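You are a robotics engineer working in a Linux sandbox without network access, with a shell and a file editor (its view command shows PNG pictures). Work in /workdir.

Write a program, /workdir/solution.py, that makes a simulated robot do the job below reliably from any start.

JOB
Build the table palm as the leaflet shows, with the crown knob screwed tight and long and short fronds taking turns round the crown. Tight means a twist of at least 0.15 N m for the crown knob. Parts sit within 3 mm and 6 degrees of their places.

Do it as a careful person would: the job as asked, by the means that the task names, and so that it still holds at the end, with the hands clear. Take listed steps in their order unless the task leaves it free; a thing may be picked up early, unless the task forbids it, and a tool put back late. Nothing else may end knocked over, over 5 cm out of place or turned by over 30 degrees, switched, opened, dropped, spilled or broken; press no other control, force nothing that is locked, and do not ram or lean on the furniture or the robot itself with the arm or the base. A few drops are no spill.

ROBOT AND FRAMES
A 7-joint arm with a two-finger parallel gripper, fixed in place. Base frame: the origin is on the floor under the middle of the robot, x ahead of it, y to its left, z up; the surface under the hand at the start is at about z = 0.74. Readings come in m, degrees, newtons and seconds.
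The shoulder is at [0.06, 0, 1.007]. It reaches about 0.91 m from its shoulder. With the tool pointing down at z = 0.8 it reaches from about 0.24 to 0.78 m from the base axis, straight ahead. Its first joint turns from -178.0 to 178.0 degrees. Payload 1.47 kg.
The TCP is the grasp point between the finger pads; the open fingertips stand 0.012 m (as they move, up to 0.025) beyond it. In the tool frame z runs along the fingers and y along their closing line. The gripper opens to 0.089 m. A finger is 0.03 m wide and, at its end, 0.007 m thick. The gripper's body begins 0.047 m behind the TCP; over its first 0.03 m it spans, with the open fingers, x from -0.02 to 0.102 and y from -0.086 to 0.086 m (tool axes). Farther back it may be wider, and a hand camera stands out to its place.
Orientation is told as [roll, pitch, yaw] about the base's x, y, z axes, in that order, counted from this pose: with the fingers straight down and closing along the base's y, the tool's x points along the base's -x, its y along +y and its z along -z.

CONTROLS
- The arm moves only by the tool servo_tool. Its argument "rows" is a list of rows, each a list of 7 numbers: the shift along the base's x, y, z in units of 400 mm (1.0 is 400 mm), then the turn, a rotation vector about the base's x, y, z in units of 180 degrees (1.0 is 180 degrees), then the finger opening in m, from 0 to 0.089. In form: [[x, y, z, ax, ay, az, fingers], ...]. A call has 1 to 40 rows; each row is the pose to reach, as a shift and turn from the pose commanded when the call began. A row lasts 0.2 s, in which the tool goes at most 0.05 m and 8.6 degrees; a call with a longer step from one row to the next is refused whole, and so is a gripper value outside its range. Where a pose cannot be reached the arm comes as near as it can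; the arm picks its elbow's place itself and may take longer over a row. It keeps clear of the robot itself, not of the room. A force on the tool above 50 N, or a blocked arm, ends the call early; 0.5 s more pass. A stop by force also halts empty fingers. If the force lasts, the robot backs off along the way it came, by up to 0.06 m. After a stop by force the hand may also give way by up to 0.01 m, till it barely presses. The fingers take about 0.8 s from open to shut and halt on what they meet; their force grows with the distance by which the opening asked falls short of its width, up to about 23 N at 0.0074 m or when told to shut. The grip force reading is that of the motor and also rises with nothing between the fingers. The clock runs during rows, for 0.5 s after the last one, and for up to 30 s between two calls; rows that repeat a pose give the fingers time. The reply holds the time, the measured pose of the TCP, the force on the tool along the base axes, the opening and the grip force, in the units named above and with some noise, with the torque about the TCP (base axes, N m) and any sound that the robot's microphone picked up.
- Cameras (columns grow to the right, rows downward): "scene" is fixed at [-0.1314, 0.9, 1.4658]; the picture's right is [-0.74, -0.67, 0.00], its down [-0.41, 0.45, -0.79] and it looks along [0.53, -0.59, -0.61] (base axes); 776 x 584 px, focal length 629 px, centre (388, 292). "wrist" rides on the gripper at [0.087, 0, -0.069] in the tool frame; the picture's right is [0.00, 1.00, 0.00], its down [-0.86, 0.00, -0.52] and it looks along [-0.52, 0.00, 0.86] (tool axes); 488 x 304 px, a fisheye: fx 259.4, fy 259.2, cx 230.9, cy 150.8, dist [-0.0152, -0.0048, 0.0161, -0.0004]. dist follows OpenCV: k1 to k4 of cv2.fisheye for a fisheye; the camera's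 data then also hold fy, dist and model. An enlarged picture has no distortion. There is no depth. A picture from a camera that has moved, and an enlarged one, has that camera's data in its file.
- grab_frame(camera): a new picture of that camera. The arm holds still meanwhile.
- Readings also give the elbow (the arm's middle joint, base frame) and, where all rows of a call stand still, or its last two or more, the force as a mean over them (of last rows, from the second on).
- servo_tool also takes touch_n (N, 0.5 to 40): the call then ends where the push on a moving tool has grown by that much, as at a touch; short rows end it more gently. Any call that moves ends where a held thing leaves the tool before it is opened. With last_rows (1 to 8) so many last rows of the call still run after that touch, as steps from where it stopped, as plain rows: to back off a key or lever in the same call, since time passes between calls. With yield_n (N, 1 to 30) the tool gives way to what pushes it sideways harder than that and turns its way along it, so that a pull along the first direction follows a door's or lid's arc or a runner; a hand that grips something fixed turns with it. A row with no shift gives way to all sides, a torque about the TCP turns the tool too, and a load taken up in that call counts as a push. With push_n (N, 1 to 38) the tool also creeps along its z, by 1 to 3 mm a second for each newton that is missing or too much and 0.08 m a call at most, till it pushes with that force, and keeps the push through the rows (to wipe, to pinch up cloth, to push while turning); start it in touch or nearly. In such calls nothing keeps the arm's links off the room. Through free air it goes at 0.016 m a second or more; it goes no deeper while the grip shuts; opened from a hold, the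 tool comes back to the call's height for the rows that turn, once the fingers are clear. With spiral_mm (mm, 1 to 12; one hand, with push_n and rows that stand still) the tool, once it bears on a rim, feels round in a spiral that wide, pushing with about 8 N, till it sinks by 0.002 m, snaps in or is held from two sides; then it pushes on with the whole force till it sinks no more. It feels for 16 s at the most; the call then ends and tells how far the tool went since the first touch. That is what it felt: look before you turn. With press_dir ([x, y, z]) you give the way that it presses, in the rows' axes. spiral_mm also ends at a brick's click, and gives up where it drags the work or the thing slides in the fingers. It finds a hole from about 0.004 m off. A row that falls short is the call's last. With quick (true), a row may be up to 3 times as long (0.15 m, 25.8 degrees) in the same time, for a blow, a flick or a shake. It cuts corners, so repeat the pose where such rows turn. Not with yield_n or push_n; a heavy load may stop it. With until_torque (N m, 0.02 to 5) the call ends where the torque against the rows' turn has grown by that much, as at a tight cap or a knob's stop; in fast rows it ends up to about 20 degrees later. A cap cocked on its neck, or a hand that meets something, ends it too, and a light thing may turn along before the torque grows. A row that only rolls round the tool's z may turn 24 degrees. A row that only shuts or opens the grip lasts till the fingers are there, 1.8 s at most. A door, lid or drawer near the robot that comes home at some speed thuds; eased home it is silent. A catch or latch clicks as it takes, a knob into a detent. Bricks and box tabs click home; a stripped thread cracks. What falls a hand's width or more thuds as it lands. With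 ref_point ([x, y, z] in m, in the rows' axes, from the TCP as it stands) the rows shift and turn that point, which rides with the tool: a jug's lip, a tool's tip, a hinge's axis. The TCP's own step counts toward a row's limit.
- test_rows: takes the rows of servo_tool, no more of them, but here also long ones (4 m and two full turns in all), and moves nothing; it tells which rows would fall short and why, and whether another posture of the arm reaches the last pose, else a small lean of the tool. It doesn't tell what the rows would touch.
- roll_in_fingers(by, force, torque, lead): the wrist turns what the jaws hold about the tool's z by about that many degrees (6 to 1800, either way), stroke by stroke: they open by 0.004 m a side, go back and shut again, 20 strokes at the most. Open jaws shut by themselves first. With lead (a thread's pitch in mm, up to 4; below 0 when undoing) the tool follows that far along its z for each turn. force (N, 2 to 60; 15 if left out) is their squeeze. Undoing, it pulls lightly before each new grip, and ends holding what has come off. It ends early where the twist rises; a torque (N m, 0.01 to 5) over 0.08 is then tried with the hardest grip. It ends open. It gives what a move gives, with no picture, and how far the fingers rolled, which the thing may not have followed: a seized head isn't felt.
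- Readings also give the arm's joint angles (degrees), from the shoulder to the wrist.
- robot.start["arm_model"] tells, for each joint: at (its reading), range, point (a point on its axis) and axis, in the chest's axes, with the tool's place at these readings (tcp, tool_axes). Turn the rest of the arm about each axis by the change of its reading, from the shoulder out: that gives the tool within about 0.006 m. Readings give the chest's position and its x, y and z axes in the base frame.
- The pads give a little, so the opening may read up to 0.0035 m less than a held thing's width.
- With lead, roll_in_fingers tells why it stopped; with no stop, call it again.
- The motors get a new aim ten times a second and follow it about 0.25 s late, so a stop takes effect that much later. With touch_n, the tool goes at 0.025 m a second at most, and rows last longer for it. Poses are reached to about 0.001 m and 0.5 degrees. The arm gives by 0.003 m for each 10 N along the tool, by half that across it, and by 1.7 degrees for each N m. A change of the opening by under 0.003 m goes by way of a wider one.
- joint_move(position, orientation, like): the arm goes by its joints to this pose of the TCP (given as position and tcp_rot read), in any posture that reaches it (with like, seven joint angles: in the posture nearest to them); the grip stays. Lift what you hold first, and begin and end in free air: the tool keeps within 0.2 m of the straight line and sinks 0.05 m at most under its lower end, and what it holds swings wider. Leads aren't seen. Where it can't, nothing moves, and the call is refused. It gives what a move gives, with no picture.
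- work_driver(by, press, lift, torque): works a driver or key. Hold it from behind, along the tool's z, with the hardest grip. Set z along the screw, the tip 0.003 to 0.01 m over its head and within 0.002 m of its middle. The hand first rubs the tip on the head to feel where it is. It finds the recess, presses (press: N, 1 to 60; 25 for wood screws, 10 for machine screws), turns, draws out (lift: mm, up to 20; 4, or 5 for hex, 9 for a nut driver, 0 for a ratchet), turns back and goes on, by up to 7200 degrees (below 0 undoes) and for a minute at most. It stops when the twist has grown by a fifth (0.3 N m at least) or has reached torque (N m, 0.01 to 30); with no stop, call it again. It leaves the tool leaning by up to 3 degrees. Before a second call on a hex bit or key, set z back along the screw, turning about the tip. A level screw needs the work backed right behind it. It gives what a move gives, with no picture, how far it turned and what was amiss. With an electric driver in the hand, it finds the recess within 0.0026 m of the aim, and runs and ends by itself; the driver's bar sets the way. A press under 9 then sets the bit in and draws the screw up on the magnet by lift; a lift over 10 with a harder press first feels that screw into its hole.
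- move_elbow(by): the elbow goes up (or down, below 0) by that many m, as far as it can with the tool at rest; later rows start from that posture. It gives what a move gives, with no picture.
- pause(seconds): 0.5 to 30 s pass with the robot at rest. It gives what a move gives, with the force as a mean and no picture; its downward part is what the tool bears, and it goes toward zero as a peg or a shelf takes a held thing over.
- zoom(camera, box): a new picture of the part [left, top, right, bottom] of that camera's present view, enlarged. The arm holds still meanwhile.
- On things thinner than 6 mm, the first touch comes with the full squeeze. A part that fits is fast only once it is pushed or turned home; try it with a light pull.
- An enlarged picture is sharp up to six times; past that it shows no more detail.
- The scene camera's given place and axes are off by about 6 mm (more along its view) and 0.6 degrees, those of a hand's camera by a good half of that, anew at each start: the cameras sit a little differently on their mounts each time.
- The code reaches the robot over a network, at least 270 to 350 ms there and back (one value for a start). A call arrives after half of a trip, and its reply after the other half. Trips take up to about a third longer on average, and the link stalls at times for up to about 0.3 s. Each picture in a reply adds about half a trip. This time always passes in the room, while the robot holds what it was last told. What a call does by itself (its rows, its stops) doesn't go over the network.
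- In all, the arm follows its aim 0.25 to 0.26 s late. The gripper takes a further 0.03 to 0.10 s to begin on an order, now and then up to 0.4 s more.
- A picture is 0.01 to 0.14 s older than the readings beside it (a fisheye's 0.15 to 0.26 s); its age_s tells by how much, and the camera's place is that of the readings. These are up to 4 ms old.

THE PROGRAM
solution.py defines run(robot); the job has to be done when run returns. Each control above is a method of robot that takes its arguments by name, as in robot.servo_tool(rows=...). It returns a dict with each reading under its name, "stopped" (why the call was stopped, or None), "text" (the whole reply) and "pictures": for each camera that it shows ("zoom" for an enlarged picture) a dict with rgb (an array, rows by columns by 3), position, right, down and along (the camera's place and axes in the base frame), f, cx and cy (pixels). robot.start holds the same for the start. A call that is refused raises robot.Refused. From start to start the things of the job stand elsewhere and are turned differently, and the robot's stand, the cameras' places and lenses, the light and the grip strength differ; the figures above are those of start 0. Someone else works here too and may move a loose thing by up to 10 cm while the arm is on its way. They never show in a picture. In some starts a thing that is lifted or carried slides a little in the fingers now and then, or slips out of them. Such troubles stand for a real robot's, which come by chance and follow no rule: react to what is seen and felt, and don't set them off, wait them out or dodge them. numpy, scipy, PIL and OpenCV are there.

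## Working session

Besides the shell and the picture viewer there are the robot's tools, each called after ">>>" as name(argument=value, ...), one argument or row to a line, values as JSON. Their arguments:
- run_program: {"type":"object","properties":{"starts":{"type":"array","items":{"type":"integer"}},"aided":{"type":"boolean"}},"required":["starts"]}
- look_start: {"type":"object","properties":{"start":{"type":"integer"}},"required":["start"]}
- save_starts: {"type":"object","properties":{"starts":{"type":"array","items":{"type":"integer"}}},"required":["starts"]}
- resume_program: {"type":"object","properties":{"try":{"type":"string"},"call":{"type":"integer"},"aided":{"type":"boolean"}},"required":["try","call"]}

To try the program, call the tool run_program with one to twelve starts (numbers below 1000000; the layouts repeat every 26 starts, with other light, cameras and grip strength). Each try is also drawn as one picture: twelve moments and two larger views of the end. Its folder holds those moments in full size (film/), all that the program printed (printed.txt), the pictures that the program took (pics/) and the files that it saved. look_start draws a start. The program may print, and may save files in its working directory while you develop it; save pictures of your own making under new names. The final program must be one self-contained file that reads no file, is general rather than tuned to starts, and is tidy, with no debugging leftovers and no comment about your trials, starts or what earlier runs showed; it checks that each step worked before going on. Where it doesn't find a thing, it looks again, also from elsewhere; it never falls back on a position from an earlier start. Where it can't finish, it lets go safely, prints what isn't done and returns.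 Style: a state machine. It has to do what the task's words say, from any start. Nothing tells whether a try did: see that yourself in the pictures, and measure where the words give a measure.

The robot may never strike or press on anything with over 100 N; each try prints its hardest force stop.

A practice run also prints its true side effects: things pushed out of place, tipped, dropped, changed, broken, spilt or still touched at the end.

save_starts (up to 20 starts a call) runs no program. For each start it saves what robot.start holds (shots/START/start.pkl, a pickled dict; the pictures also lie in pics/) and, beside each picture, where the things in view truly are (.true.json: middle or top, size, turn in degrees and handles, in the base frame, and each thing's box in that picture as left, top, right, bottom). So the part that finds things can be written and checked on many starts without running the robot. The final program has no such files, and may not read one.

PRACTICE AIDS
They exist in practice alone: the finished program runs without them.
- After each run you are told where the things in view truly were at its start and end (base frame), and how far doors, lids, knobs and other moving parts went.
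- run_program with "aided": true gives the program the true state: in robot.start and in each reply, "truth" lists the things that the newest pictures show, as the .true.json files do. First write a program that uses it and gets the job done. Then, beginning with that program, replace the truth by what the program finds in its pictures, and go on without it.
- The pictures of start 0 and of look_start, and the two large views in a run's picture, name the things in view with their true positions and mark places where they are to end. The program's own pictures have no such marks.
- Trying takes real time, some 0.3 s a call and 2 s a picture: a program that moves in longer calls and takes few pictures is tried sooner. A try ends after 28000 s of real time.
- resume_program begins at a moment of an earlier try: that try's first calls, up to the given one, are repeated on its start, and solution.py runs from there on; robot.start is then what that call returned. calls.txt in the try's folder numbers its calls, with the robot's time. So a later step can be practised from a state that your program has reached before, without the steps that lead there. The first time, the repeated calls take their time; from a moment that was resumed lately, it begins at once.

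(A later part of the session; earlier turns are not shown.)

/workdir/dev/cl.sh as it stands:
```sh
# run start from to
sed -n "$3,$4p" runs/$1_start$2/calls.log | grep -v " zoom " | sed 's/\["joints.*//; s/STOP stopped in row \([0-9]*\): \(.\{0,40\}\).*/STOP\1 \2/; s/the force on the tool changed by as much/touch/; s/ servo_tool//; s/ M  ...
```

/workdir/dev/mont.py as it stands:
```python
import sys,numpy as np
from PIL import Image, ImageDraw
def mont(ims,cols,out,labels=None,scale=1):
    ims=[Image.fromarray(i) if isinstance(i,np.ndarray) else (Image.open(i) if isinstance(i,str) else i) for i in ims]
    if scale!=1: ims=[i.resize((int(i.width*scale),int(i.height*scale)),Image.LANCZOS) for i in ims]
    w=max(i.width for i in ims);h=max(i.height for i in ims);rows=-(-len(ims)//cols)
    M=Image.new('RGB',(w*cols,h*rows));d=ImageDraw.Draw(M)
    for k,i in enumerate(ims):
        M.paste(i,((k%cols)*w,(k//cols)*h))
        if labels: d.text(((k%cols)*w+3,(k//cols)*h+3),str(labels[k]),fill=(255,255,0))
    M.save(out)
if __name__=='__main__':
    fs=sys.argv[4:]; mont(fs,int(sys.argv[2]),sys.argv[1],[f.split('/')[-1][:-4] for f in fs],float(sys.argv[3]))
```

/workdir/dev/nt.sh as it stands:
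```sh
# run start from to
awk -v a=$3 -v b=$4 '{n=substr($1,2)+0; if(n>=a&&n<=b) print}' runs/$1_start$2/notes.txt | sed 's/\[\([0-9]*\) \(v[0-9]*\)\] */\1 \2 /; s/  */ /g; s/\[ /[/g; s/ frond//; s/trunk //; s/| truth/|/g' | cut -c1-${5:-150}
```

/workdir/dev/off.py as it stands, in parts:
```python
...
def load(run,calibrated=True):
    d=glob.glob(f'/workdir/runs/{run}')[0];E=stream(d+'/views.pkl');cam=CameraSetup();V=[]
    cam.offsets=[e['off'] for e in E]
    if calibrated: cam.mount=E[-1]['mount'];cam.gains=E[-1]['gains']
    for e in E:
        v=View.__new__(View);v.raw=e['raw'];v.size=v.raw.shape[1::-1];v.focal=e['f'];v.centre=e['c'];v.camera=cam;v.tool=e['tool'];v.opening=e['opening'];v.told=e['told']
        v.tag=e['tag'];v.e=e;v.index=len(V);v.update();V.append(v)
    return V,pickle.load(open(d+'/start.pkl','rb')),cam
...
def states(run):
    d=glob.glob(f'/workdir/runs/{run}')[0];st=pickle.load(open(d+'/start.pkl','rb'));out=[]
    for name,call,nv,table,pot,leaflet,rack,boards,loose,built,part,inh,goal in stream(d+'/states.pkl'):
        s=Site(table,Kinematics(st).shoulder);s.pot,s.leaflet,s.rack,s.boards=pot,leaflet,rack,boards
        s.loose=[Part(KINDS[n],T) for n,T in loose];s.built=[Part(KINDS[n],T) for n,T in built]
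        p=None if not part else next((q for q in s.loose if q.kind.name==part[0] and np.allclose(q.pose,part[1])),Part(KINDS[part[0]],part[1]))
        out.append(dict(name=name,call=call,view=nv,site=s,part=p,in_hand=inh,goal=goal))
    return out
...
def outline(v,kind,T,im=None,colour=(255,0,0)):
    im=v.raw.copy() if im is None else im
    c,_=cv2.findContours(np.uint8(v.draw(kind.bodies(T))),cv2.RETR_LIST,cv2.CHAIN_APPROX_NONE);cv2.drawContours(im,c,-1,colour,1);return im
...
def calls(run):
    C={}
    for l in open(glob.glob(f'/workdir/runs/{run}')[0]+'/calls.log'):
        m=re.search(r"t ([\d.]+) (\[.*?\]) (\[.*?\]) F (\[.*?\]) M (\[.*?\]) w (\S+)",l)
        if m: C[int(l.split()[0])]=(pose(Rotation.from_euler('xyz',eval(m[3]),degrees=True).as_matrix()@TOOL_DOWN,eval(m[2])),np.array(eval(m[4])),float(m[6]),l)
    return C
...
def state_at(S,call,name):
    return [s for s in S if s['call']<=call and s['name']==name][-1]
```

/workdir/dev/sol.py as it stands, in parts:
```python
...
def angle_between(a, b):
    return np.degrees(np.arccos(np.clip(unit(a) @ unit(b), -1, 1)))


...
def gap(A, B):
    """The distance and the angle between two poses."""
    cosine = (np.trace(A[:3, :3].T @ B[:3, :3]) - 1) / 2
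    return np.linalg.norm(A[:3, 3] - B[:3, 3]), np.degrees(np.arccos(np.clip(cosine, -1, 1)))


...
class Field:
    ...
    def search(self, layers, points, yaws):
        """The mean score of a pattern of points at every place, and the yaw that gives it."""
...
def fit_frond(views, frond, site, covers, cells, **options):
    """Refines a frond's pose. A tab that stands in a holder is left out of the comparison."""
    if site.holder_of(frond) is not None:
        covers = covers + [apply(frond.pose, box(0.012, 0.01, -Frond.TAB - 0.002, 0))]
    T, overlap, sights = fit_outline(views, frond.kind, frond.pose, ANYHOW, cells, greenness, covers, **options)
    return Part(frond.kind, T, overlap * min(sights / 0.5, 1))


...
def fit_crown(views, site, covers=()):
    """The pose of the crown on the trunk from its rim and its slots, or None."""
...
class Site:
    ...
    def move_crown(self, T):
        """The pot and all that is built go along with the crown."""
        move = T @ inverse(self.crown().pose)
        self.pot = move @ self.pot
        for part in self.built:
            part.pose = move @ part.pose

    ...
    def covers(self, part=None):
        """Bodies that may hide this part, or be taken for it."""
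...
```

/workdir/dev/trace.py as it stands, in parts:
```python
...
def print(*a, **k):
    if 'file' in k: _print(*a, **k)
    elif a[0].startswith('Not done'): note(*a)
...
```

```bash
cd /workdir; bash dev/cl.sh 025 135 462 478 260; echo; bash dev/nt.sh 025 140 890 1100 200; bash dev/cl.sh 025 140 900 915 260
```

```text
462 inspect joint_move {'position': [0.2953,0.0076,0.9373],'orientation': [0.2000000000000003,3.900000000000012,155.89999999999998],'like': [2.731189509094369,-53.24491668293245,0.7428013536266646,163.3772333143933,-1.48779470888074,66.50400963881509,27.877591
463 inspect {1} t 960.2 [0.2954,0.008,0.9371] [0.1,3.9,155.9] F [-0.07,-0.21,0.16] w 0.016 0.0 J [2,-53,1,163,-1,66,28]  
465 inspect {14} t 966.3 [0.2956,-0.1459,1.2589] [-13.6,6.6,173.2] F [-0.5,0.2,-0.2] w 0.016 0.0 J [0,-30,-26,93,2,112,-16]  
466 inspect joint_move {'position': [0.2956,-0.1459,1.2589],'orientation': [-13.599999999999994,6.599999999999997,173.2],'like': [-31.46878727295502,-25.602847241480788,-8.97714107759168,92.3603996071787,12.208601992667754,114.41777584404191,-28.55043381083775
467 inspect {3} t 969.4 [0.2544,-0.2028,1.2594] [-16.0,24.7,-174.4] F [0.7,-0.5,-0.4] w 0.016 0.0 J [-27,-30,-26,97,17,110,-54]  
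468 inspect joint_move {'position': [0.2544,-0.2028,1.2594],'orientation': [-15.999999999999996,24.700000000000017,-174.39999999999998],'like': [-56.62986226529027,-25.135638139692116,-10.238756111484427,95.72707049711357,26.271112522741053,114.99085890623401,
469 inspect {3} t 972.4 [0.2062,-0.2499,1.2697] [-0.5,41.2,-159.3] F [-0.4,-0.4,1.5] w 0.016 0.0 J [-54,-29,-25,100,31,109,-87]  
470 inspect joint_move {'position': [0.2062,-0.2499,1.2697],'orientation': [-0.5000000000000071,41.20000000000001,-159.3],'like': [-77.3352755306039,-24.87011903130525,-11.415701261094428,98.9680222189231,37.95082317292942,114.96745681964047,-94.39879983519603
471 inspect {13} t 977.6 [0.1607,-0.1713,0.9062] [-0.1,41.1,-159.2] F [0.2,0.2,-0.1] w 0.016 0.1 J [-94,-42,-6,167,31,79,-132]  
472 joint_move REFUSED it found no way there; nothing moved
473 inspect {3} t 979.9 [0.1606,-0.1717,0.9047] [-0.2,41.2,-159.2] F [-0.3,0.9,-0.1] w 0.016 0.1 J [-94,-42,-6,167,31,79,-132]  
474 joint_move REFUSED it found no way there; nothing moved
475 inspect {3} t 982.0 [0.1606,-0.1717,0.9048] [-0.2,41.1,-159.2] F [0.1,-0.8,0.3] w 0.016 0.1 J [-94,-42,-6,167,31,79,-132]  
476 joint_move REFUSED it found no way there; nothing moved
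477 inspect {3} t 984.0 [0.1606,-0.1717,0.9048] [-0.2,41.1,-159.2] F [-0.4,0.2,0.2] w 0.016 0.1 J [-94,-42,-6,167,31,79,-132]  
478 joint_move REFUSED it found no way there; nothing moved

892 v147 holder [-0.2 -0.3 0. ]
892 v147 >> pick short t 1707.3
892 v147 plan park cost 18.5 tilt 30/66 tip [13. 0. 22.] x [0.5 -0.5 0.7] goal [320.1 -152.8 766.3] yaw-180 tilt0.0
897 v148 refit q0.91 moved 0.7 [378. 457.3 756.9] yaw10 tilt70.0 | d[1.3 -0.1 0.5] yaw10 tilt70
902 v148 width 0.0128
902 v148 >> lift short t 1725.9
905 v148 >> park short t 1730.5
909 v148 !! park Trouble joint_move was refused: it found no way there; nothing moved
909 v148 >> recover short t 1743.1
909 v148 >> set_down short t 1743.1
923 v148 press 2 part at [378.2 457.1 756.7] off [0.1 -0.4 10.8] F [-0.7 0. 0.6]
926 v148 >> inspect short t 1773.7
932 v150 refit q0.94 moved 1.0 [378.9 457.2 756. ] yaw9 tilt69.6 | d[0.8 -0.1 -0.3] yaw8 tilt70
932 v150 >> inspect_holder short t 1784.5
942 v152 holder [-0.5 -0. 0. ]
942 v152 >> pick short t 1811.0
942 v152 plan park cost 22.2 tilt 35/58 tip [11. 4. 19.] x [-0.4 0.6 -0.6] goal [319.7 -217.8 766.3] yaw-180 tilt0.0
947 v153 refit q0.92 moved 0.4 [379. 457.2 755.6] yaw9 tilt69.5 | d[0.9 -0. -0.7] yaw8 tilt70
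952 v153 width 0.0125
952 v153 >> lift short t 1836.9
955 v153 >> park short t 1841.5
961 v154 inhand prior | d[-3.2 0.8 3.3] yaw180 tilt2 [-1.4 -1.1 3. ] [-0. -5. 0.] | d[-1.7 -0.6 3. ] yaw180 tilt2
966 v154 press 3 part at [320. -218. 785.4] off [0.5 -0.1 26.3] F [0.8 -0.4 0.7]
973 v154 press 3 part at [319.6 -216. 785.5] off [0.5 0.9 26.2] F [0. -0.9 0.3]
980 v154 press 3 part at [318.5 -218.9 785.6] off [-0.8 0. 26.3] F [-1. -0.7 1.7]
985 v154 press 3 part at [319.2 -217.5 785.5] off [0.4 -0.1 26.2] F [-0.6 0.1 1.2]
990 v154 press 3 part at [319.4 -219.5 785.8] off [-1.1 0. 26.5] F [-0.7 0. 0.8]
997 v154 press 3 part at [320.3 -217.1 785.4] off [-0.6 -0.9 26.1] F [-0.3 -0.8 1.2]
1002 v154 press 3 part at [317.4 -216.6 785.6] off [-0.5 1. 26.4] F [0.6 -0.6 0.5]
1009 v154 press 3 part at [319.5 -221.3 785.7] off [-0.1 -0.5 26.4] F [0.5 0.5 1.2]
1016 v154 press 3 part at [317.5 -217.9 785.5] off [-0.4 0.2 26.2] F [-0.2 -0.3 0.3]
1021 v154 press 3 part at [321.1 -216.2 785.6] off [0. -0.7 26.2] F [0.3 0.5 1.8]
1028 v154 press 3 part at [318.9 -214.6 785.7] off [-0.6 -0.1 26.5] F [0. 0.2 -0.1]
1034 v154 press 3 part at [321.4 -218.5 785.5] off [-0.6 -0.3 26.1] F [0.1 -0.4 -0.2]
1041 v154 press 3 part at [320.9 -220.4 785.5] off [-0.3 0. 26.1] F [0.1 0.3 1.6]
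1048 v154 press 3 part at [317.7 -220.4 785.4] off [-0.2 -0.3 26.3] F [-1. -0.1 0.4]
1055 v154 press 3 part at [320.4 -214.7 785.5] off [-0.5 -0.4 26.1] F [-0.8 -0.2 1.3]
1062 v154 press 3 part at [318.1 -218.3 785.4] off [-0.5 0.1 26.2] F [-0.1 -0.9 1.6]
1069 v154 press 3 part at [321.5 -218.7 785.3] off [-0.9 0.7 25.9] F [0.5 -0.6 0.2]
1076 v154 press 3 part at [320. -214. 785.4] off [0.1 -0.8 26.3] F [-0.9 -0.1 0.2]
1078 v154 !! park Lost the short does not go in
1078 v154 >> recover short t 2016.8
1078 v154 >> set_down short t 2016.8
1084 v154 press 2 part at [379.4 456.7 762.3] off [0.6 -0.4 17.6] F [-0.4 0.5 0.2]
1087 v154 >> survey short t 2037.8
900 pick {2} t 1723.0 [0.4069,0.4391,0.7844] [21.6,-18.3,127.8] F [-0.3,0.7,-1.4] w 0.028 0.0 J [41,46,4,81,17,74,85]  
901 pick {2} t 1724.2 [0.4066,0.4393,0.7841] [21.7,-18.3,127.9] F [0.4,-0.2,0.6] w 0.028 0.0 J [41,46,4,81,17,74,85]  
902 pick {2} t 1725.9 [0.4066,0.4393,0.7841] [21.7,-18.3,127.9] F [0.04,-0.03,-0.34] w 0.0128 27.2 J [41,46,4,81,17,74,85]  
903 lift {1} t 1727.3 [0.4065,0.4393,0.7885] [21.6,-18.3,127.9] F [0.4,-0.1,-0.3] w 0.0128 28.0 J [41,45,4,81,17,75,85]  
904 lift {5} t 1729.3 [0.407,0.4392,0.812] [21.7,-18.3,127.8] F [0.4,0.4,-0.3] w 0.0128 28.0 J [41,43,4,80,17,77,86]  
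905 lift {1} t 1730.5 [0.4062,0.4392,0.8378] [21.7,-18.3,127.9] F [-0.4,-0.4,0.1] w 0.0128 27.9 J [41,41,4,80,17,80,87]  
906 park {28} t 1737.9 [0.3306,-0.1624,1.0838] [54.2,38.0,-33.3] F [0.4,0.1,-0.6] w 0.0128 27.9 J [-20,-2,-40,113,38,118,176]  
907 park joint_move {'position': [0.3306,-0.1624,1.0838],'orientation': [54.20000000000001,38.0,-33.29999999999999],'like': [-59.027783161613186,-1.2648388005686657,-2.0623585109785556,112.65551938485584,38.77561762663446,118.72456631188886,175.06634251070466]
908 park {9} t 1743.1 [0.3101,-0.1837,0.9169] [55.1,44.8,-45.5] F [0.8,1.7,-0.9] w 0.0128 27.6 J [-175,-57,93,122,59,137,137]  ['out of reach,approached as far as the arm can: row 6 (row 6: joint 1 at its end (1 is at the shoulder); short by 0.011 m and 0.0 de
909 joint_move REFUSED it found no way there; nothing moved
910 set_down {1} t 1745.1 [0.3158,-0.1862,0.9606] [55.1,44.8,-45.5] F [0.3,0.3,0.0] w 0.0128 28.1 J [-174,-53,88,120,57,140,141]  
911 set_down {1} t 1746.2 [0.3143,-0.1872,1.006] [55.2,44.4,-45.1] F [0.4,-0.4,-0.6] w 0.0128 28.3 J [-172,-50,84,116,55,144,144]  
912 set_down {7} t 1748.5 [0.3577,-0.0829,1.1365] [48.9,17.9,-9.0] F [-0.1,-0.7,-0.4] w 0.0128 27.7 J [-140,-42,65,101,50,149,128]  
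913 set_down joint_move {'position': [0.3577,-0.0829,1.1365],'orientation': [48.899999999999984,17.899999999999995,-9.0],'like': [-131.1310136644372,-31.431183216292187,65.31206083720639,102.74252558532169,47.021505485619436,140.13409149888307,137.490794723772
914 set_down {4} t 1751.4 [0.3675,-0.027,1.1947] [43.7,0.5,16.8] F [0.6,0.1,-0.6] w 0.0128 28.4 J [-114,-26,60,92,45,141,123]  
915 set_down joint_move {'position': [0.3675,-0.027,1.1947],'orientation': [43.7,0.49999999999999434,16.799999999999997],'like': [-100.46389620672943,-18.91801641836325,54.322011007702585,93.39768383616396,41.79251570833565,134.87509589578053,130.3174329889858
```

```bash
cd /workdir; bash dev/nt.sh 025 130 690 800 200; sed -n 1,12p runs/025_start140/notes.txt | cut -c1-200; bash dev/cl.sh 025 140 103 113 200
```

```text
692 v113 inhand prior | d[-0. 1.4 0.3] yaw133 tilt0 [-0.6 0. -0.5] [0. -1.5 -0. ] | d[-0. 1.4 -0.8] yaw133 tilt0
697 v113 press 3 part at [552.6 190.7 968.4] off [-1. 1.3 24.8] F [-0.6 0.1 0.2]
704 v113 press 3 part at [554. 189.2 951.2] off [-0. 0.5 7.6] F [-1.2 0.5 0.2]
705 v113 press 10 part at [554.2 189.4 951.2] off [0.1 0.1 6.6] F [0.4 0.5 0.9]
708 v113 >> check_frond short t 1396.9
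714 v115 crownfit (array([0.1, -0.4, 0. ]), np.float64(-0.3), ' | d[0.7 -0. 0.6] yaw43 tilt0', 'my yaw', np.float64(132.9))
714 v115 planted q0.93 [-6.5 -1.5 11. ] [-4.9 7.5 -3.6] | d[0.9 -0.8 2.6] yaw133 tilt3
714 v115 !! check_frond Trouble the short is not home in its slot
714 v115 >> recover short t 1404.7
714 v115 >> choose short t 1404.7
714 v115 >> inspect short t 1404.7
720 v117 refit q0.96 moved 13.2 [553.2 189.5 951.7] yaw133 tilt3.4 | d[-0.7 0.7 0.8] yaw133 tilt3
720 v117 >> pick short t 1413.3
720 v117 plan plant cost 29.6 tilt 37/40 tip [23. 0. 9.] x [0.8 0. 0.6] goal [553.9 188.9 950.6] yaw133 tilt0.0
724 v118 refit q0.97 moved 0.1 [553.3 189.4 951.8] yaw133 tilt3.4 | d[-0.6 0.6 0.9] yaw133 tilt3
727 v118 !! pick Trouble the fingers met something before the short
727 v118 >> recover short t 1426.6
727 v118 >> choose short t 1426.6
727 v118 >> inspect short t 1426.6
733 v120 refit q0.96 moved 0.6 [553.6 189. 952.2] yaw133 tilt3.5 | d[-0.4 0.2 1.2] yaw133 tilt3
733 v120 >> pick short t 1434.8
733 v120 plan plant cost 29.9 tilt 36/40 tip [23. 0. 9.] x [-0.8 0. -0.6] goal [553.9 188.9 950.6] yaw133 tilt0.0
737 v121 refit q0.96 moved 0.3 [553.5 189.1 952. ] yaw133 tilt3.4 | d[-0.4 0.4 1.1] yaw133 tilt3
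740 v121 !! pick Trouble the fingers met something before the short
740 v121 >> recover short t 1450.8
740 v121 >> choose short t 1450.8
740 v121 >> inspect short t 1450.8
750 v123 refit q0.96 moved 0.5 [553.3 189.5 951.7] yaw133 tilt3.7 | d[-0.6 0.9 0.6] yaw133 tilt3
750 v123 >> pick short t 1463.5
750 v123 plan plant cost 37.9 tilt 6/10 tip [9. 0. 16.] x [1. 0. 0.2] goal [552.8 160.1 950.6] yaw-137 tilt0.0
754 v124 refit q0.96 moved 0.3 [553.4 189.5 951.4] yaw133 tilt3.5 | d[-0.6 0.8 0.5] yaw133 tilt3
757 v124 !! pick Trouble the fingers met something before the short
757 v124 >> recover short t 1480.2
757 v124 >> choose short t 1480.2
757 v124 >> inspect short t 1480.2
763 v126 refit q0.96 moved 0.9 [553.6 189.1 952.1] yaw133 tilt3.5 | d[-0.3 0.4 1.2] yaw133 tilt3
763 v126 >> pick short t 1488.4
763 v126 plan plant cost 37.0 tilt 7/10 tip [9. 0. 16.] x [-1. 0. -0.2] goal [552.8 160.1 950.6] yaw-137 tilt0.0
766 v127 refit q0.96 moved 0.1 [553.7 189.1 952.2] yaw133 tilt3.5 | d[-0.3 0.4 1.2] yaw133 tilt3
771 v127 width 0.0081
771 v127 >> lift short t 1505.3
774 v127 weight 0.16
775 v127 >> plant short t 1512.4
778 v128 crownfit (array([-0.4, 0.6, 0. ]), np.float64(0.3), ' | d[0.3 0.6 0.6] yaw43 tilt0', 'my yaw', np.float64(133.2))
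781 v129 inhand prior | d[0.7 0.1 0.6] yaw-137 tilt1 KEPT [0. 0. 0.] [0. 0. 0.] | d[0.7 0.1 0.6] yaw-137 tilt1
786 v129 press 3 part at [552.9 160.8 952.5] off [-0. 0.6 9. ] F [0.4 0.4 -0.3]
787 v129 press 10 part at [552.9 160.7 952. ] off [-0.1 0.1 7.5] F [-0.7 -0.4 -0.1]
790 v129 >> check_frond short t 1535.8
797 v131 crownfit (array([-0.1, 0.5, 0. ]), np.float64(0.1), ' | d[0.6 0.4 0.6] yaw43 tilt0', 'my yaw', np.float64(133.0))
797 v131 planted q0.97 [-0.4 -0.1 -0.4] [0.5 0.5 -0.3] | d[1.7 0.5 2.6] yaw-137 tilt3
797 v131 >> choose short t 1545.4
797 v131 >> inspect short t 1545.4
[0 v0] >> survey  t 0.0
[48 v11] >> calibrate  t 61.5
[93 v19] >> map_table  t 126.5
[93 v19]    map [('cocori', 0.96), ('crowcr', 0.94), ('crowkn', 0.87), ('longfr', 0.92), ('longfr', 0.92), ('longfr', 0.93), ('longfr', 0.93), ('shorfr', 0.91), ('shorfr', 0.92), ('shorfr', 0.93), ('s
[93 v19] >> choose  t 126.5
[93 v19] >> inspect trunk foot t 126.5
[100 v21]    refit q1.00 moved 1.1 [562.2 398.5 740.3] yaw0 tilt0.0 | truth d[ 0.2 -0.5  0.3] yaw37 tilt0
[100 v21] >> pick trunk foot t 168.3
[100 v21]    plan thread cost 3.5 tilt 0/0 tip [-0.  0.  2.] x [-0.9  0.5  0. ] goal [492.5 138.3 962.3] yaw-120 tilt0.0
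[105 v22]    refit q0.99 moved 0.1 [562.3 398.5 740.3] yaw0 tilt0.0 | truth d[ 0.3 -0.5  0.3] yaw37 tilt0
[112 v22] !! pick Lost the fingers have no proper hold of the trunk foot
[112 v22] >> recover trunk foot t 197.7
103 pick {2} t 184.5 [0.5618,0.3988,0.8186] [0.0,0.1,-29.8] F [0.8,0.5,0.3] w 0.0688 0.1 J [36,42,4,81,-3,57,-110]  
104 pick {1} t 185.5 [0.5617,0.3988,0.8184] [-0.1,0.1,-29.9] F [0.12,0.02,-0.46] w 0.0688 0.1 J [36,42,4,81,-3,57,-110]  
106 pick {1} t 187.3 [0.5608,0.4004,0.8035] [-0.1,-0.4,-29.8] F [-0.3,0.1,-0.8] w 0.0688 0.1 J [36,44,4,82,-4,55,-109]  
107 pick {9,t4} t 190.0 [0.5647,0.3967,0.7627] [0.2,0.2,-29.9] F [-0.3,0.4,-0.3] w 0.0688 0.1 J [35,48,4,82,-4,51,-110]  
108 pick {2} t 191.2 [0.5606,0.399,0.7644] [0.1,-0.2,-30.3] F [-0.5,0.6,0.5] w 0.0688 0.1 J [36,47,4,82,-4,50,-109]  
109 pick {2} t 192.4 [0.5634,0.3974,0.7633] [0.0,-0.1,-29.8] F [0.1,0.0,-0.4] w 0.0688 0.1 J [35,48,4,82,-4,51,-110]  
110 pick {2} t 194.3 [0.5632,0.3983,0.7644] [0.0,-0.1,-29.8] F [-0.28,-0.53,2.07] w 0.0 22.4 J [35,47,4,82,-4,51,-110]  
111 pick {2} t 196.3 [0.563,0.3975,0.7629] [0.0,0.0,-29.7] F [0.11,0.14,1.35] w 0.0692 0.0 J [35,48,4,82,-4,51,-110]  
112 pick {2} t 197.7 [0.5625,0.3983,0.8176] [-0.1,0.1,-30.2] F [-0.1,-0.4,-0.4] w 0.0692 0.0 J [35,43,5,81,-4,57,-109]  
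113 survey {2} t 199.2 [0.5625,0.3982,0.8176] [-0.1,0.1,-30.2] F [0.11,-0.04,-0.09] w 0.0889 0.0 J [35,43,5,81,-4,57,-109]  
```

```bash
cd /workdir; export OMP_NUM_THREADS=1; python - <<'E'
import re,glob,pickle,numpy as np
st=pickle.load(open('runs/025_start130/start.pkl','rb'));print(st['arm_model']['range'])
for f in sorted(glob.glob('runs/025_*/calls.log')):
    prev=None
    for l in open(f):
        m=re.search(r"J \[(.*?)\]",l)
        if not m: continue
        J=np.array(eval(m[1]))
        if prev is not None and max(abs(J[6]),abs(prev[6]))>158 and 'joint_move' not in l and abs(J-prev).max()>6: print(f[9:17],l.split()[:3],prev,J,l[m.end():].strip()[:60])
        prev=J
E
bash dev/cl.sh 025 130 724 727 200;bash dev/cl.sh 025 130 737 740 200;bash dev/cl.sh 025 130 754 757 200;bash dev/cl.sh 025 130 766 771 200; grep -n "strain\|is_easy" src/*.py | cut -c1-200
```

```text
[[-175.0, 175.0], [-116.0, 118.0], [-175.0, 175.0], [-3.0, 181.0], [-175.0, 175.0], [-95.0, 178.0], [-175.0, 175.0]]
start130 ['568', 'turn_over', 'servo_tool'] [-28  50  -3  65  -6  82  -7] [ 48  29  21 123 -58 110 161] ["joints allow a turn about the tool's z of: [10.0, -350.0]"
start130 ['574', 'turn_over', 'servo_tool'] [ 66  33   2 123 -54 101 161] [ 51  10   8 137 -31  50 143] ["joints allow a turn about the tool's z of: [30.0, -320.0]"
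start130 ['651', 'inspect', 'servo_tool'] [ -53  -14   -3  134   10   99 -126] [ -60  -22  -20  150   10   98 -160] ["joints allow a turn about the tool's z of: [350.0, -100.0]
start130 ['655', 'inspect', 'servo_tool'] [ -74  -20   -7  150   13   99 -164] [ -67  -24   13   89   14  148 -128] ["joints allow a turn about the tool's z of: [360.0, -260.0]
start130 ['804', 'inspect', 'servo_tool'] [ -67  -28   -9  137   15  112 -152] [ -68  -21  -12  150   12   99 -163] ["joints allow a turn about the tool's z of: [360.0, -100.0]
start130 ['808', 'inspect', 'servo_tool'] [ -74  -21   -7  150   12  100 -164] [ -66  -24   13   90   14  147 -128] ["joints allow a turn about the tool's z of: [360.0, -260.0]
start130 ['851', 'park', 'servo_tool'] [ 39  28   8 103  23  65  98] [-17  -3 -38 106  35 123 171] ["joints allow a turn about the tool's z of: [0.0, -360.0]"]
start130 ['853', 'park', 'servo_tool'] [-53  -2  -3 105  36 124 170] [-123   26   49  134   21   82  171] ["joints allow a turn about the tool's z of: [10.0, -360.0]"
start130 ['946', 'inspect', 'servo_tool'] [ 58 -28   6 151 -10  94 163] [ 39 -21  -5  86 -12 147 164] ["joints allow a turn about the tool's z of: [210.0, -360.0]
start130 ['948', 'inspect', 'servo_tool'] [ 12 -22  12  87 -12 144 152] [ -3 -22   1  85  -6 142 167] ["joints allow a turn about the tool's z of: [10.0, -360.0]"
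start130 ['950', 'inspect', 'servo_tool'] [-26 -23  15  86  -5 141 156] [-46 -23   6  85  -1 137 171] ["joints allow a turn about the tool's z of: [110.0, -360.0]
start130 ['952', 'inspect', 'servo_tool'] [-70 -25  20  85   2 137 160] [-74 -34  15 122   6 107 169] ["joints allow a turn about the tool's z of: [80.0, -360.0]"
start130 ['954', 'inspect', 'servo_tool'] [-88 -36  24 122  10 108 162] [-86 -45  26 152  14  86 161] ["joints allow a turn about the tool's z of: [80.0, -360.0]"
start130 ['957', 'inspect', 'servo_tool'] [-86 -45  26 152  14  86 161] [ -72   34   11   78    9   99 -133] ["joints allow a turn about the tool's z of: [330.0, -50.0]"
start130 ['1010', 'pick', 'servo_tool'] [ -79   14   -2  112   39   89 -140] [-50  -6  23 143  -9  67 161] ["joints allow a turn about the tool's z of: [10.0, -330.0]"
start130 ['1015', 'pick', 'servo_tool'] [-35  -5   7 145 -11  65 162] [-36  -3   6 150 -13  58 163] ["joints allow a turn about the tool's z of: [10.0, -340.0]"
start130 ['1022', 'plant', 'servo_tool'] [-35  -7   6 145 -12  70 162] [ 12 -10  12 118  16  44 -26] ["joints allow a turn about the tool's z of: [210.0, -150.0]
start130 ['1056', 'inspect', 'servo_tool'] [ -72  -28   -8  122   16  132 -154] [ -72  -21   -8  150   12   99 -164] ["joints allow a turn about the tool's z of: [360.0, -10.0]"
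start130 ['1059', 'inspect', 'servo_tool'] [ -72  -21   -8  150   12   99 -164] [ -65  -24   12   90   14  147 -127] ["joints allow a turn about the tool's z of: [360.0, -260.0]
start131 ['578', 'plant', 'servo_tool'] [-32  24   1 105  -2  53 -16] [ -18   32   39   63  -18  101 -170] ["joints allow a turn about the tool's z of: [360.0, -10.0]"
start131 ['581', 'plant', 'servo_tool'] [ -18   32   39   63  -18  101 -170] [ -11   34   40   61  -18  101 -162] ["joints allow a turn about the tool's z of: [350.0, -20.0]"
start131 ['584', 'plant', 'servo_tool'] [ -11   34   40   62  -18  101 -162] [ -14   32   40   70  -17   94 -162] ["joints allow a turn about the tool's z of: [350.0, -20.0]"
start131 ['592', 'plant', 'servo_tool'] [ -13   33   40   72  -17   92 -161] [ -10   35   39   62  -18   99 -162] ["joints allow a turn about the tool's z of: [350.0, -20.0]"
start131 ['593', 'check_frond', 'servo_tool'] [ -10   35   39   62  -18   99 -162] [  5  34  24  46 -18 103 -83] ["joints allow a turn about the tool's z of: [270.0, -100.0]
start132 ['852', 'plant', 'servo_tool'] [-55   0  21 137 -18  69 156] [-18  22  44  72 -24 120 160] ["joints allow a turn about the tool's z of: [20.0, -360.0]"
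start135 ['212', 'pick', 'servo_tool'] [ -41  -15   -7  151   17   91 -163] [ -43  -30   15  141   16  107 -107] ["joints allow a turn about the tool's z of: [150.0, -80.0]"
start138 ['739', 'inspect', 'servo_tool'] [ 72 -25   0 123 -11 107 129] [ 66 -29  10 151  -8  95 162] ["joints allow a turn about the tool's z of: [30.0, -360.0]"
start138 ['743', 'inspect', 'servo_tool'] [ 69 -29   7 151  -9  95 163] [ 61 -41 -14 153 -11  92 142] ["joints allow a turn about the tool's z of: [60.0, -360.0]"
start138 ['810', 'pick', 'servo_tool'] [-26 -26   3 153  -5  68 155] [-27 -22   4 156  -6  61 160] ["joints allow a turn about the tool's z of: [20.0, -360.0]"
start138 ['814', 'pick', 'servo_tool'] [-28 -20   4 158  -6  58 160] [-29 -16   4 162  -8  50 161] ["joints allow a turn about the tool's z of: [20.0, -360.0]"
start138 ['821', 'plant', 'servo_tool'] [-28 -21   5 156  -7  63 161] [ 16  24  34  44 -22 133 161] ["joints allow a turn about the tool's z of: [20.0, -350.0]"
start138 ['1111', 'pick', 'servo_tool'] [ 31 -49  16 174 -32  27  69] [-22 -19  25 156  13  36 173] ["joints allow a turn about the tool's z of: [40.0, -360.0]"
start138 ['1116', 'pick', 'servo_tool'] [-30 -17  34 156  17  33 171] [-34  -8  38 157  11  23 175] ["joints allow a turn about the tool's z of: [0.0, -360.0]"]
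start138 ['1121', 'lift', 'servo_tool'] [-29 -16  35 160  19  24 170] [-28 -21  33 158  20  31 169] ["joints allow a turn about the tool's z of: [40.0, -360.0]"
start138 ['1122', 'plant', 'servo_tool'] [-28 -21  33 158  20  31 169] [ -1  -4  14  69  -2 106 -30] ["joints allow a turn about the tool's z of: [200.0, -140.0]
start139 ['975', 'plant', 'servo_tool'] [-27 -16  -3 156   7  31 -32] [ 12  37  27  44 -20 111 159] ["joints allow a turn about the tool's z of: [20.0, -340.0]"
start140 ['906', 'park', 'servo_tool'] [41 41  4 80 17 80 87] [-20  -2 -40 113  38 118 176] ["joints allow a turn about the tool's z of: [0.0, -350.0]"]
start140 ['908', 'park', 'servo_tool'] [-45  -1 -16 113  39 119 175] [-175  -57   93  122   59  137  137] ['out of reach, approached as far as the arm can: row 6 (row
start140 ['1173', 'park', 'servo_tool'] [42 46  3 73 17 86 90] [-12   2 -41 109  38 119 168] ["joints allow a turn about the tool's z of: [0.0, -340.0]"]
start140 ['1175', 'park', 'servo_tool'] [-32   2 -20 109  38 118 168] [  0  56 -75 125  61 126 134] ["joints allow a turn about the tool's z of: [50.0, -330.0]"
start140 ['1196', 'pick', 'servo_tool'] [-47 -11  24 109  -7 106 155] [-45   1  23 135 -11  69 164] ["joints allow a turn about the tool's z of: [10.0, -340.0]"
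start140 ['1201', 'pick', 'servo_tool'] [-45   2  22 137 -11  67 164] [-45   4  21 142 -13  60 166] ["joints allow a turn about the tool's z of: [10.0, -340.0]"
start140 ['1209', 'plant', 'servo_tool'] [-44   0  21 137 -12  72 164] [-16   2  44  88 -16 117 151] ["joints allow a turn about the tool's z of: [20.0, -360.0]"
start141 ['567', 'inspect', 'servo_tool'] [-14  13 -20  90  -8 110 152] [-14  18 -20 106  -7  90 159] ["joints allow a turn about the tool's z of: [20.0, -340.0]"
start141 ['571', 'inspect', 'servo_tool'] [-32  17   0 106 -11  91 164] [-39  20  -3 101 -28  69 118] ["joints allow a turn about the tool's z of: [60.0, -300.0]"
start141 ['618', 'check_frond', 'servo_tool'] [ 18  21  -4  70 -14 108 138] [ 33  14   3  81 -13 118 160] ["joints allow a turn about the tool's z of: [20.0, -340.0]"
start141 ['621', 'inspect', 'servo_tool'] [ 33  14   3  81 -13 118 160] [ 11 -24 -20 138 -13  66 106] ["joints allow a turn about the tool's z of: [80.0, -330.0]"
725 pick {1} t 1423.3 [0.564,0.1781,1.0121] [-0.1,36.7,-46.9] F [0.0,-0.1,0.3] w 0.0172 0.0 J [4,29,2,74,28,100,-127]  
726 pick {9,t4} t 1425.5 [0.555,0.189,0.9949] [-0.1,36.7,-46.9] F [-2.2,0.0,-0.2] w 0.0171 0.0 J [5,27,3,79,28,96,-128] STOP7 touch
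727 pick {1} t 1426.6 [0.5705,0.1712,1.0224] [0.0,36.7,-47.0] F [-0.7,-0.1,-1.4] w 0.0175 0.1 J [3,30,3,70,28,102,-127]  
738 pick {1} t 1447.0 [0.5634,0.1781,1.0116] [-0.4,-36.6,133.4] F [0.3,0.3,0.0] w 0.0175 0.1 J [4,28,2,75,28,99,52]  
739 pick {8,t4} t 1449.6 [0.5507,0.1926,0.9874] [-0.4,-36.6,133.4] F [0.1,0.1,1.9] w 0.0168 0.0 J [6,26,3,82,28,94,52] STOP8 touch
740 pick {2} t 1450.8 [0.5705,0.1713,1.0228] [0.1,-36.4,132.9] F [-0.3,0.3,-0.6] w 0.0171 0.0 J [4,30,2,70,28,102,53]  
755 pick {1} t 1476.0 [0.5519,0.1911,1.0311] [-0.5,6.3,-46.7] F [-0.6,0.6,-0.5] w 0.0241 0.0 J [16,12,3,91,5,80,-115]  
756 pick {8,t4} t 1478.8 [0.5494,0.1947,0.9941] [-0.4,6.3,-46.7] F [-1.1,-0.6,0.6] w 0.0234 0.0 J [16,12,4,97,5,74,-115] STOP8 touch
757 pick {2} t 1480.2 [0.5532,0.1902,1.0447] [-0.4,6.8,-46.8] F [0.2,-0.4,0.4] w 0.0239 0.1 J [15,13,4,88,5,83,-115]  
767 pick {1} t 1498.9 [0.5535,0.1912,1.0318] [0.2,-6.3,133.2] F [0.4,-0.1,0.5] w 0.0168 0.1 J [28,12,-11,91,8,80,63]  
768 pick {8,t4} t 1501.3 [0.5481,0.1958,0.9936] [0.1,-6.3,133.2] F [-0.8,-0.1,0.4] w 0.0168 0.1 J [29,12,-10,97,8,74,63]  
769 pick {2} t 1502.6 [0.5489,0.1933,0.9919] [0.2,-6.8,133.2] F [0.2,-0.2,0.2] w 0.0168 0.0 J [28,12,-10,97,9,74,62]  
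770 pick {2} t 1503.8 [0.5498,0.1943,0.9919] [0.2,-6.8,133.2] F [0.5,0.1,-0.6] w 0.0168 0.1 J [28,13,-10,97,9,74,62]  
771 pick {2} t 1505.3 [0.5498,0.1943,0.992] [0.2,-6.8,133.2] F [0.03,-0.33,0.03] w 0.0081 24.8 J [28,13,-10,97,9,74,62]  
src/a_core.py:204:    def strain(self, joints):
src/a_core.py:209:    def is_easy(self, goal):
src/a_core.py:211:        return joints is not None and self.strain(joints) < 0.9
src/g_plan.py:162:            cost = max(cost, 12 * model.strain(joints) ** 2 + abs(joints[6]) / 120 + abs(joints[2]) / 15 + tightness(room / 4))
src/h_arm.py:277:                 and self.joints_model.is_easy(tool) and self.elbow_room(obstacles, self.joints_model.posture(tool)) > 0.035)
src/i_job.py:312:            if ((points[:, 2] > site.canopy(points)).all() and arm.joints_model.is_easy(tool)
```

```bash
cd /workdir; export OMP_NUM_THREADS=1; cat > /tmp/c130.py <<'E'
import sys;sys.path.insert(0,'/workdir/dev')
from off import *
V,st,cam=load('025_start130');S=states('025_start130')
s=state_at(S,708,'check_frond');site=s['site'];fr=site.built[-1];views=V[113:115]
print([ (v.eye-fr.middle).round(3) for v in views],angle_between(views[0].eye-fr.middle,views[1].eye-fr.middle))
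found = fit_frond(views, fr, site, site.covers(fr), (0.003, 0.0015, 0.0007));print(found.quality,gap(found.pose,fr.pose))
f2 = fit_frond(views, fr, site, site.covers(fr), ( 0.0015, 0.0007));print(f2.quality,gap(f2.pose,fr.pose))
f3 = fit_frond(views, fr, site, site.covers(fr), ( 0.0015, 0.0007),stiffness=0.5);print(f3.quality,gap(f3.pose,fr.pose))
ims=[outline(v,fr.kind,found.pose,outline(v,fr.kind,fr.pose),(0,0,255)) for v in views]
mont(ims,2,'/tmp/a.png')
# all checks
import os
for d in sorted(glob.glob('/workdir/runs/025_*')):
    r=os.path.basename(d);V,st,cam=load(r);S=states(r)
    for s in S:
        if s['name']=='check_frond':
            site=s['site'];fr=site.built[-1];views=V[s['view']:s['view']+2]
            T=fit_crown(views,site)
            if T is not None: site.move_crown(T)
            a=fit_frond(views, fr, site, site.covers(fr), (0.003, 0.0015, 0.0007))
            b=fit_frond(views, fr, site, site.covers(fr), (0.0015, 0.0007),stiffness=0.5)
            print(r[-3:],s['call'],fr.kind.name[:5],'ang',round(angle_between(views[0].eye-fr.middle,views[1].eye-fr.middle)),*['q%.2f %.1f %.1f |'%(f.quality,1000*gap(f.pose,fr.pose)[0],gap(f.pose,fr.pose)[1]) for f in (a,b)],flush=True)
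E
python /tmp/c130.py
```

```text
[array([ 0.066, -0.059,  0.282]), array([-0.102, -0.172,  0.199])] 44.643127737320945
0.89391065 (np.float64(0.006356828113599237), np.float64(6.443377785231291))
0.9442354 (np.float64(0.0007474229571153455), np.float64(1.3319431185187052))
0.945659 (np.float64(0.0007765138511107893), np.float64(1.1478973121315803))
130 436 long  ang 43 q0.95 0.3 0.2 | q0.95 0.3 0.1 |
130 483 long  ang 43 q0.95 0.4 0.5 | q0.95 0.4 0.4 |
130 542 long  ang 43 q0.96 0.8 0.1 | q0.96 0.8 0.2 |
130 642 long  ang 43 q0.95 0.4 0.4 | q0.95 0.4 0.4 |
130 708 short ang 45 q0.92 11.3 8.8 | q0.95 0.7 1.5 |
130 790 short ang 57 q0.97 0.6 0.7 | q0.97 0.6 0.7 |
130 929 short ang 48 q0.97 1.1 0.6 | q0.97 1.1 0.6 |
130 1038 short ang 54 q0.96 1.5 1.1 | q0.96 1.4 1.1 |
130 1164 short ang 47 q0.96 0.9 0.5 | q0.96 0.9 0.5 |
131 469 long  ang 44 q0.95 0.1 0.6 | q0.95 0.1 0.6 |
131 510 long  ang 43 q0.94 0.4 1.4 | q0.94 0.5 1.4 |
131 554 long  ang 44 q0.95 0.5 0.9 | q0.95 0.5 0.7 |
131 592 long  ang 43 q0.95 0.3 0.6 | q0.95 0.4 0.5 |
131 640 short ang 51 q0.96 0.4 0.4 | q0.96 0.4 0.4 |
131 682 short ang 50 q0.96 0.4 1.5 | q0.96 0.4 1.5 |
131 737 short ang 53 q0.97 0.8 0.4 | q0.97 0.7 0.4 |
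131 818 short ang 52 q0.96 1.2 0.6 | q0.96 1.4 0.6 |
132 444 long  ang 44 q0.96 0.5 0.6 | q0.96 0.5 0.5 |
132 490 long  ang 43 q0.96 0.5 0.7 | q0.96 0.5 0.7 |
132 529 long  ang 43 q0.95 0.3 0.4 | q0.95 0.3 0.3 |
132 606 long  ang 43 q0.96 2.2 0.6 | q0.96 2.2 0.6 |
132 664 short ang 61 q0.96 1.2 0.8 | q0.96 1.2 0.8 |
132 868 short ang 52 q0.97 0.8 0.4 | q0.97 0.6 0.3 |
132 980 short ang 48 q0.96 1.2 0.7 | q0.96 1.0 0.6 |
132 1084 short ang 69 q0.95 0.6 0.5 | q0.95 0.5 0.5 |
133 395 long  ang 41 q0.96 0.2 0.6 | q0.96 0.2 0.5 |
133 436 long  ang 42 q0.96 0.4 0.4 | q0.96 0.4 0.3 |
133 483 long  ang 32 q0.97 0.3 0.5 | q0.97 0.3 0.6 |
133 526 long  ang 42 q0.95 0.8 0.2 | q0.95 0.7 0.2 |
133 569 short ang 37 q0.97 0.8 0.8 | q0.97 0.6 0.6 |
133 612 short ang 51 q0.97 0.8 1.0 | q0.97 0.6 0.8 |
133 668 short ang 58 q0.97 1.3 1.0 | q0.97 1.3 1.0 |
133 783 short ang 51 q0.97 0.8 0.6 | q0.97 0.8 0.6 |
135 450 long  ang 43 q0.96 0.6 0.6 | q0.96 0.6 0.5 |
138 412 long  ang 42 q0.95 0.6 0.4 | q0.95 0.6 0.2 |
138 461 long  ang 42 q0.96 0.5 0.5 | q0.96 0.6 0.5 |
138 511 long  ang 42 q0.96 0.3 0.5 | q0.96 0.3 0.4 |
138 563 long  ang 43 q0.95 0.6 0.1 | q0.95 0.6 0.2 |
138 615 short ang 46 q0.96 0.6 1.3 | q0.96 0.6 1.3 |
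138 729 short ang 51 q0.96 1.0 2.1 | q0.96 0.9 1.9 |
138 835 short ang 53 q0.95 0.6 0.5 | q0.95 0.6 0.7 |
138 1169 short ang 52 q0.95 0.9 0.9 | q0.95 1.0 0.9 |
139 441 long  ang 43 q0.95 0.8 0.6 | q0.95 0.8 0.7 |
139 481 long  ang 43 q0.96 0.2 0.3 | q0.96 0.1 0.5 |
139 660 long  ang 43 q0.96 0.3 0.3 | q0.96 0.3 0.3 |
139 734 long  ang 44 q0.95 0.3 0.1 | q0.95 0.2 0.1 |
139 787 short ang 47 q0.97 0.6 1.2 | q0.97 0.6 0.9 |
139 844 short ang 61 q0.96 1.7 1.0 | q0.96 1.3 0.6 |
139 890 short ang 52 q0.97 0.6 0.4 | q0.97 0.5 0.3 |
139 993 short ang 43 q0.97 1.2 0.6 | q0.97 0.9 0.4 |
140 534 long  ang 43 q0.95 0.2 1.2 | q0.95 0.1 0.9 |
140 584 long  ang 43 q0.94 0.8 0.2 | q0.94 0.8 0.3 |
140 635 long  ang 43 q0.96 0.6 0.5 | q0.96 0.6 0.5 |
140 710 long  ang 42 q0.95 0.3 0.4 | q0.95 0.3 0.5 |
140 761 short ang 47 q0.97 0.9 1.0 | q0.97 0.8 0.8 |
140 813 short ang 52 q0.97 1.0 0.9 | q0.97 0.9 0.9 |
140 869 short ang 53 q0.94 0.7 0.6 | q0.94 0.6 0.6 |
140 1232 short ang 52 q0.97 0.8 0.9 | q0.97 0.7 0.7 |
141 447 long  ang 43 q0.96 0.2 0.6 | q0.96 0.3 0.4 |
141 504 long  ang 43 q0.95 0.3 0.8 | q0.95 0.3 0.8 |
141 559 long  ang 43 q0.96 0.2 0.5 | q0.96 0.2 0.6 |
141 614 long  ang 43 q0.95 0.3 1.4 | q0.95 0.3 1.4 |
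141 673 short ang 52 q0.97 0.5 0.7 | q0.97 0.5 0.7 |
141 722 short ang 47 q0.96 0.5 0.5 | q0.96 0.5 0.5 |
141 809 short ang 62 q0.97 0.5 1.3 | q0.97 0.5 1.2 |
141 930 short ang 52 q0.97 1.0 0.6 | q0.97 1.0 0.6 |
```

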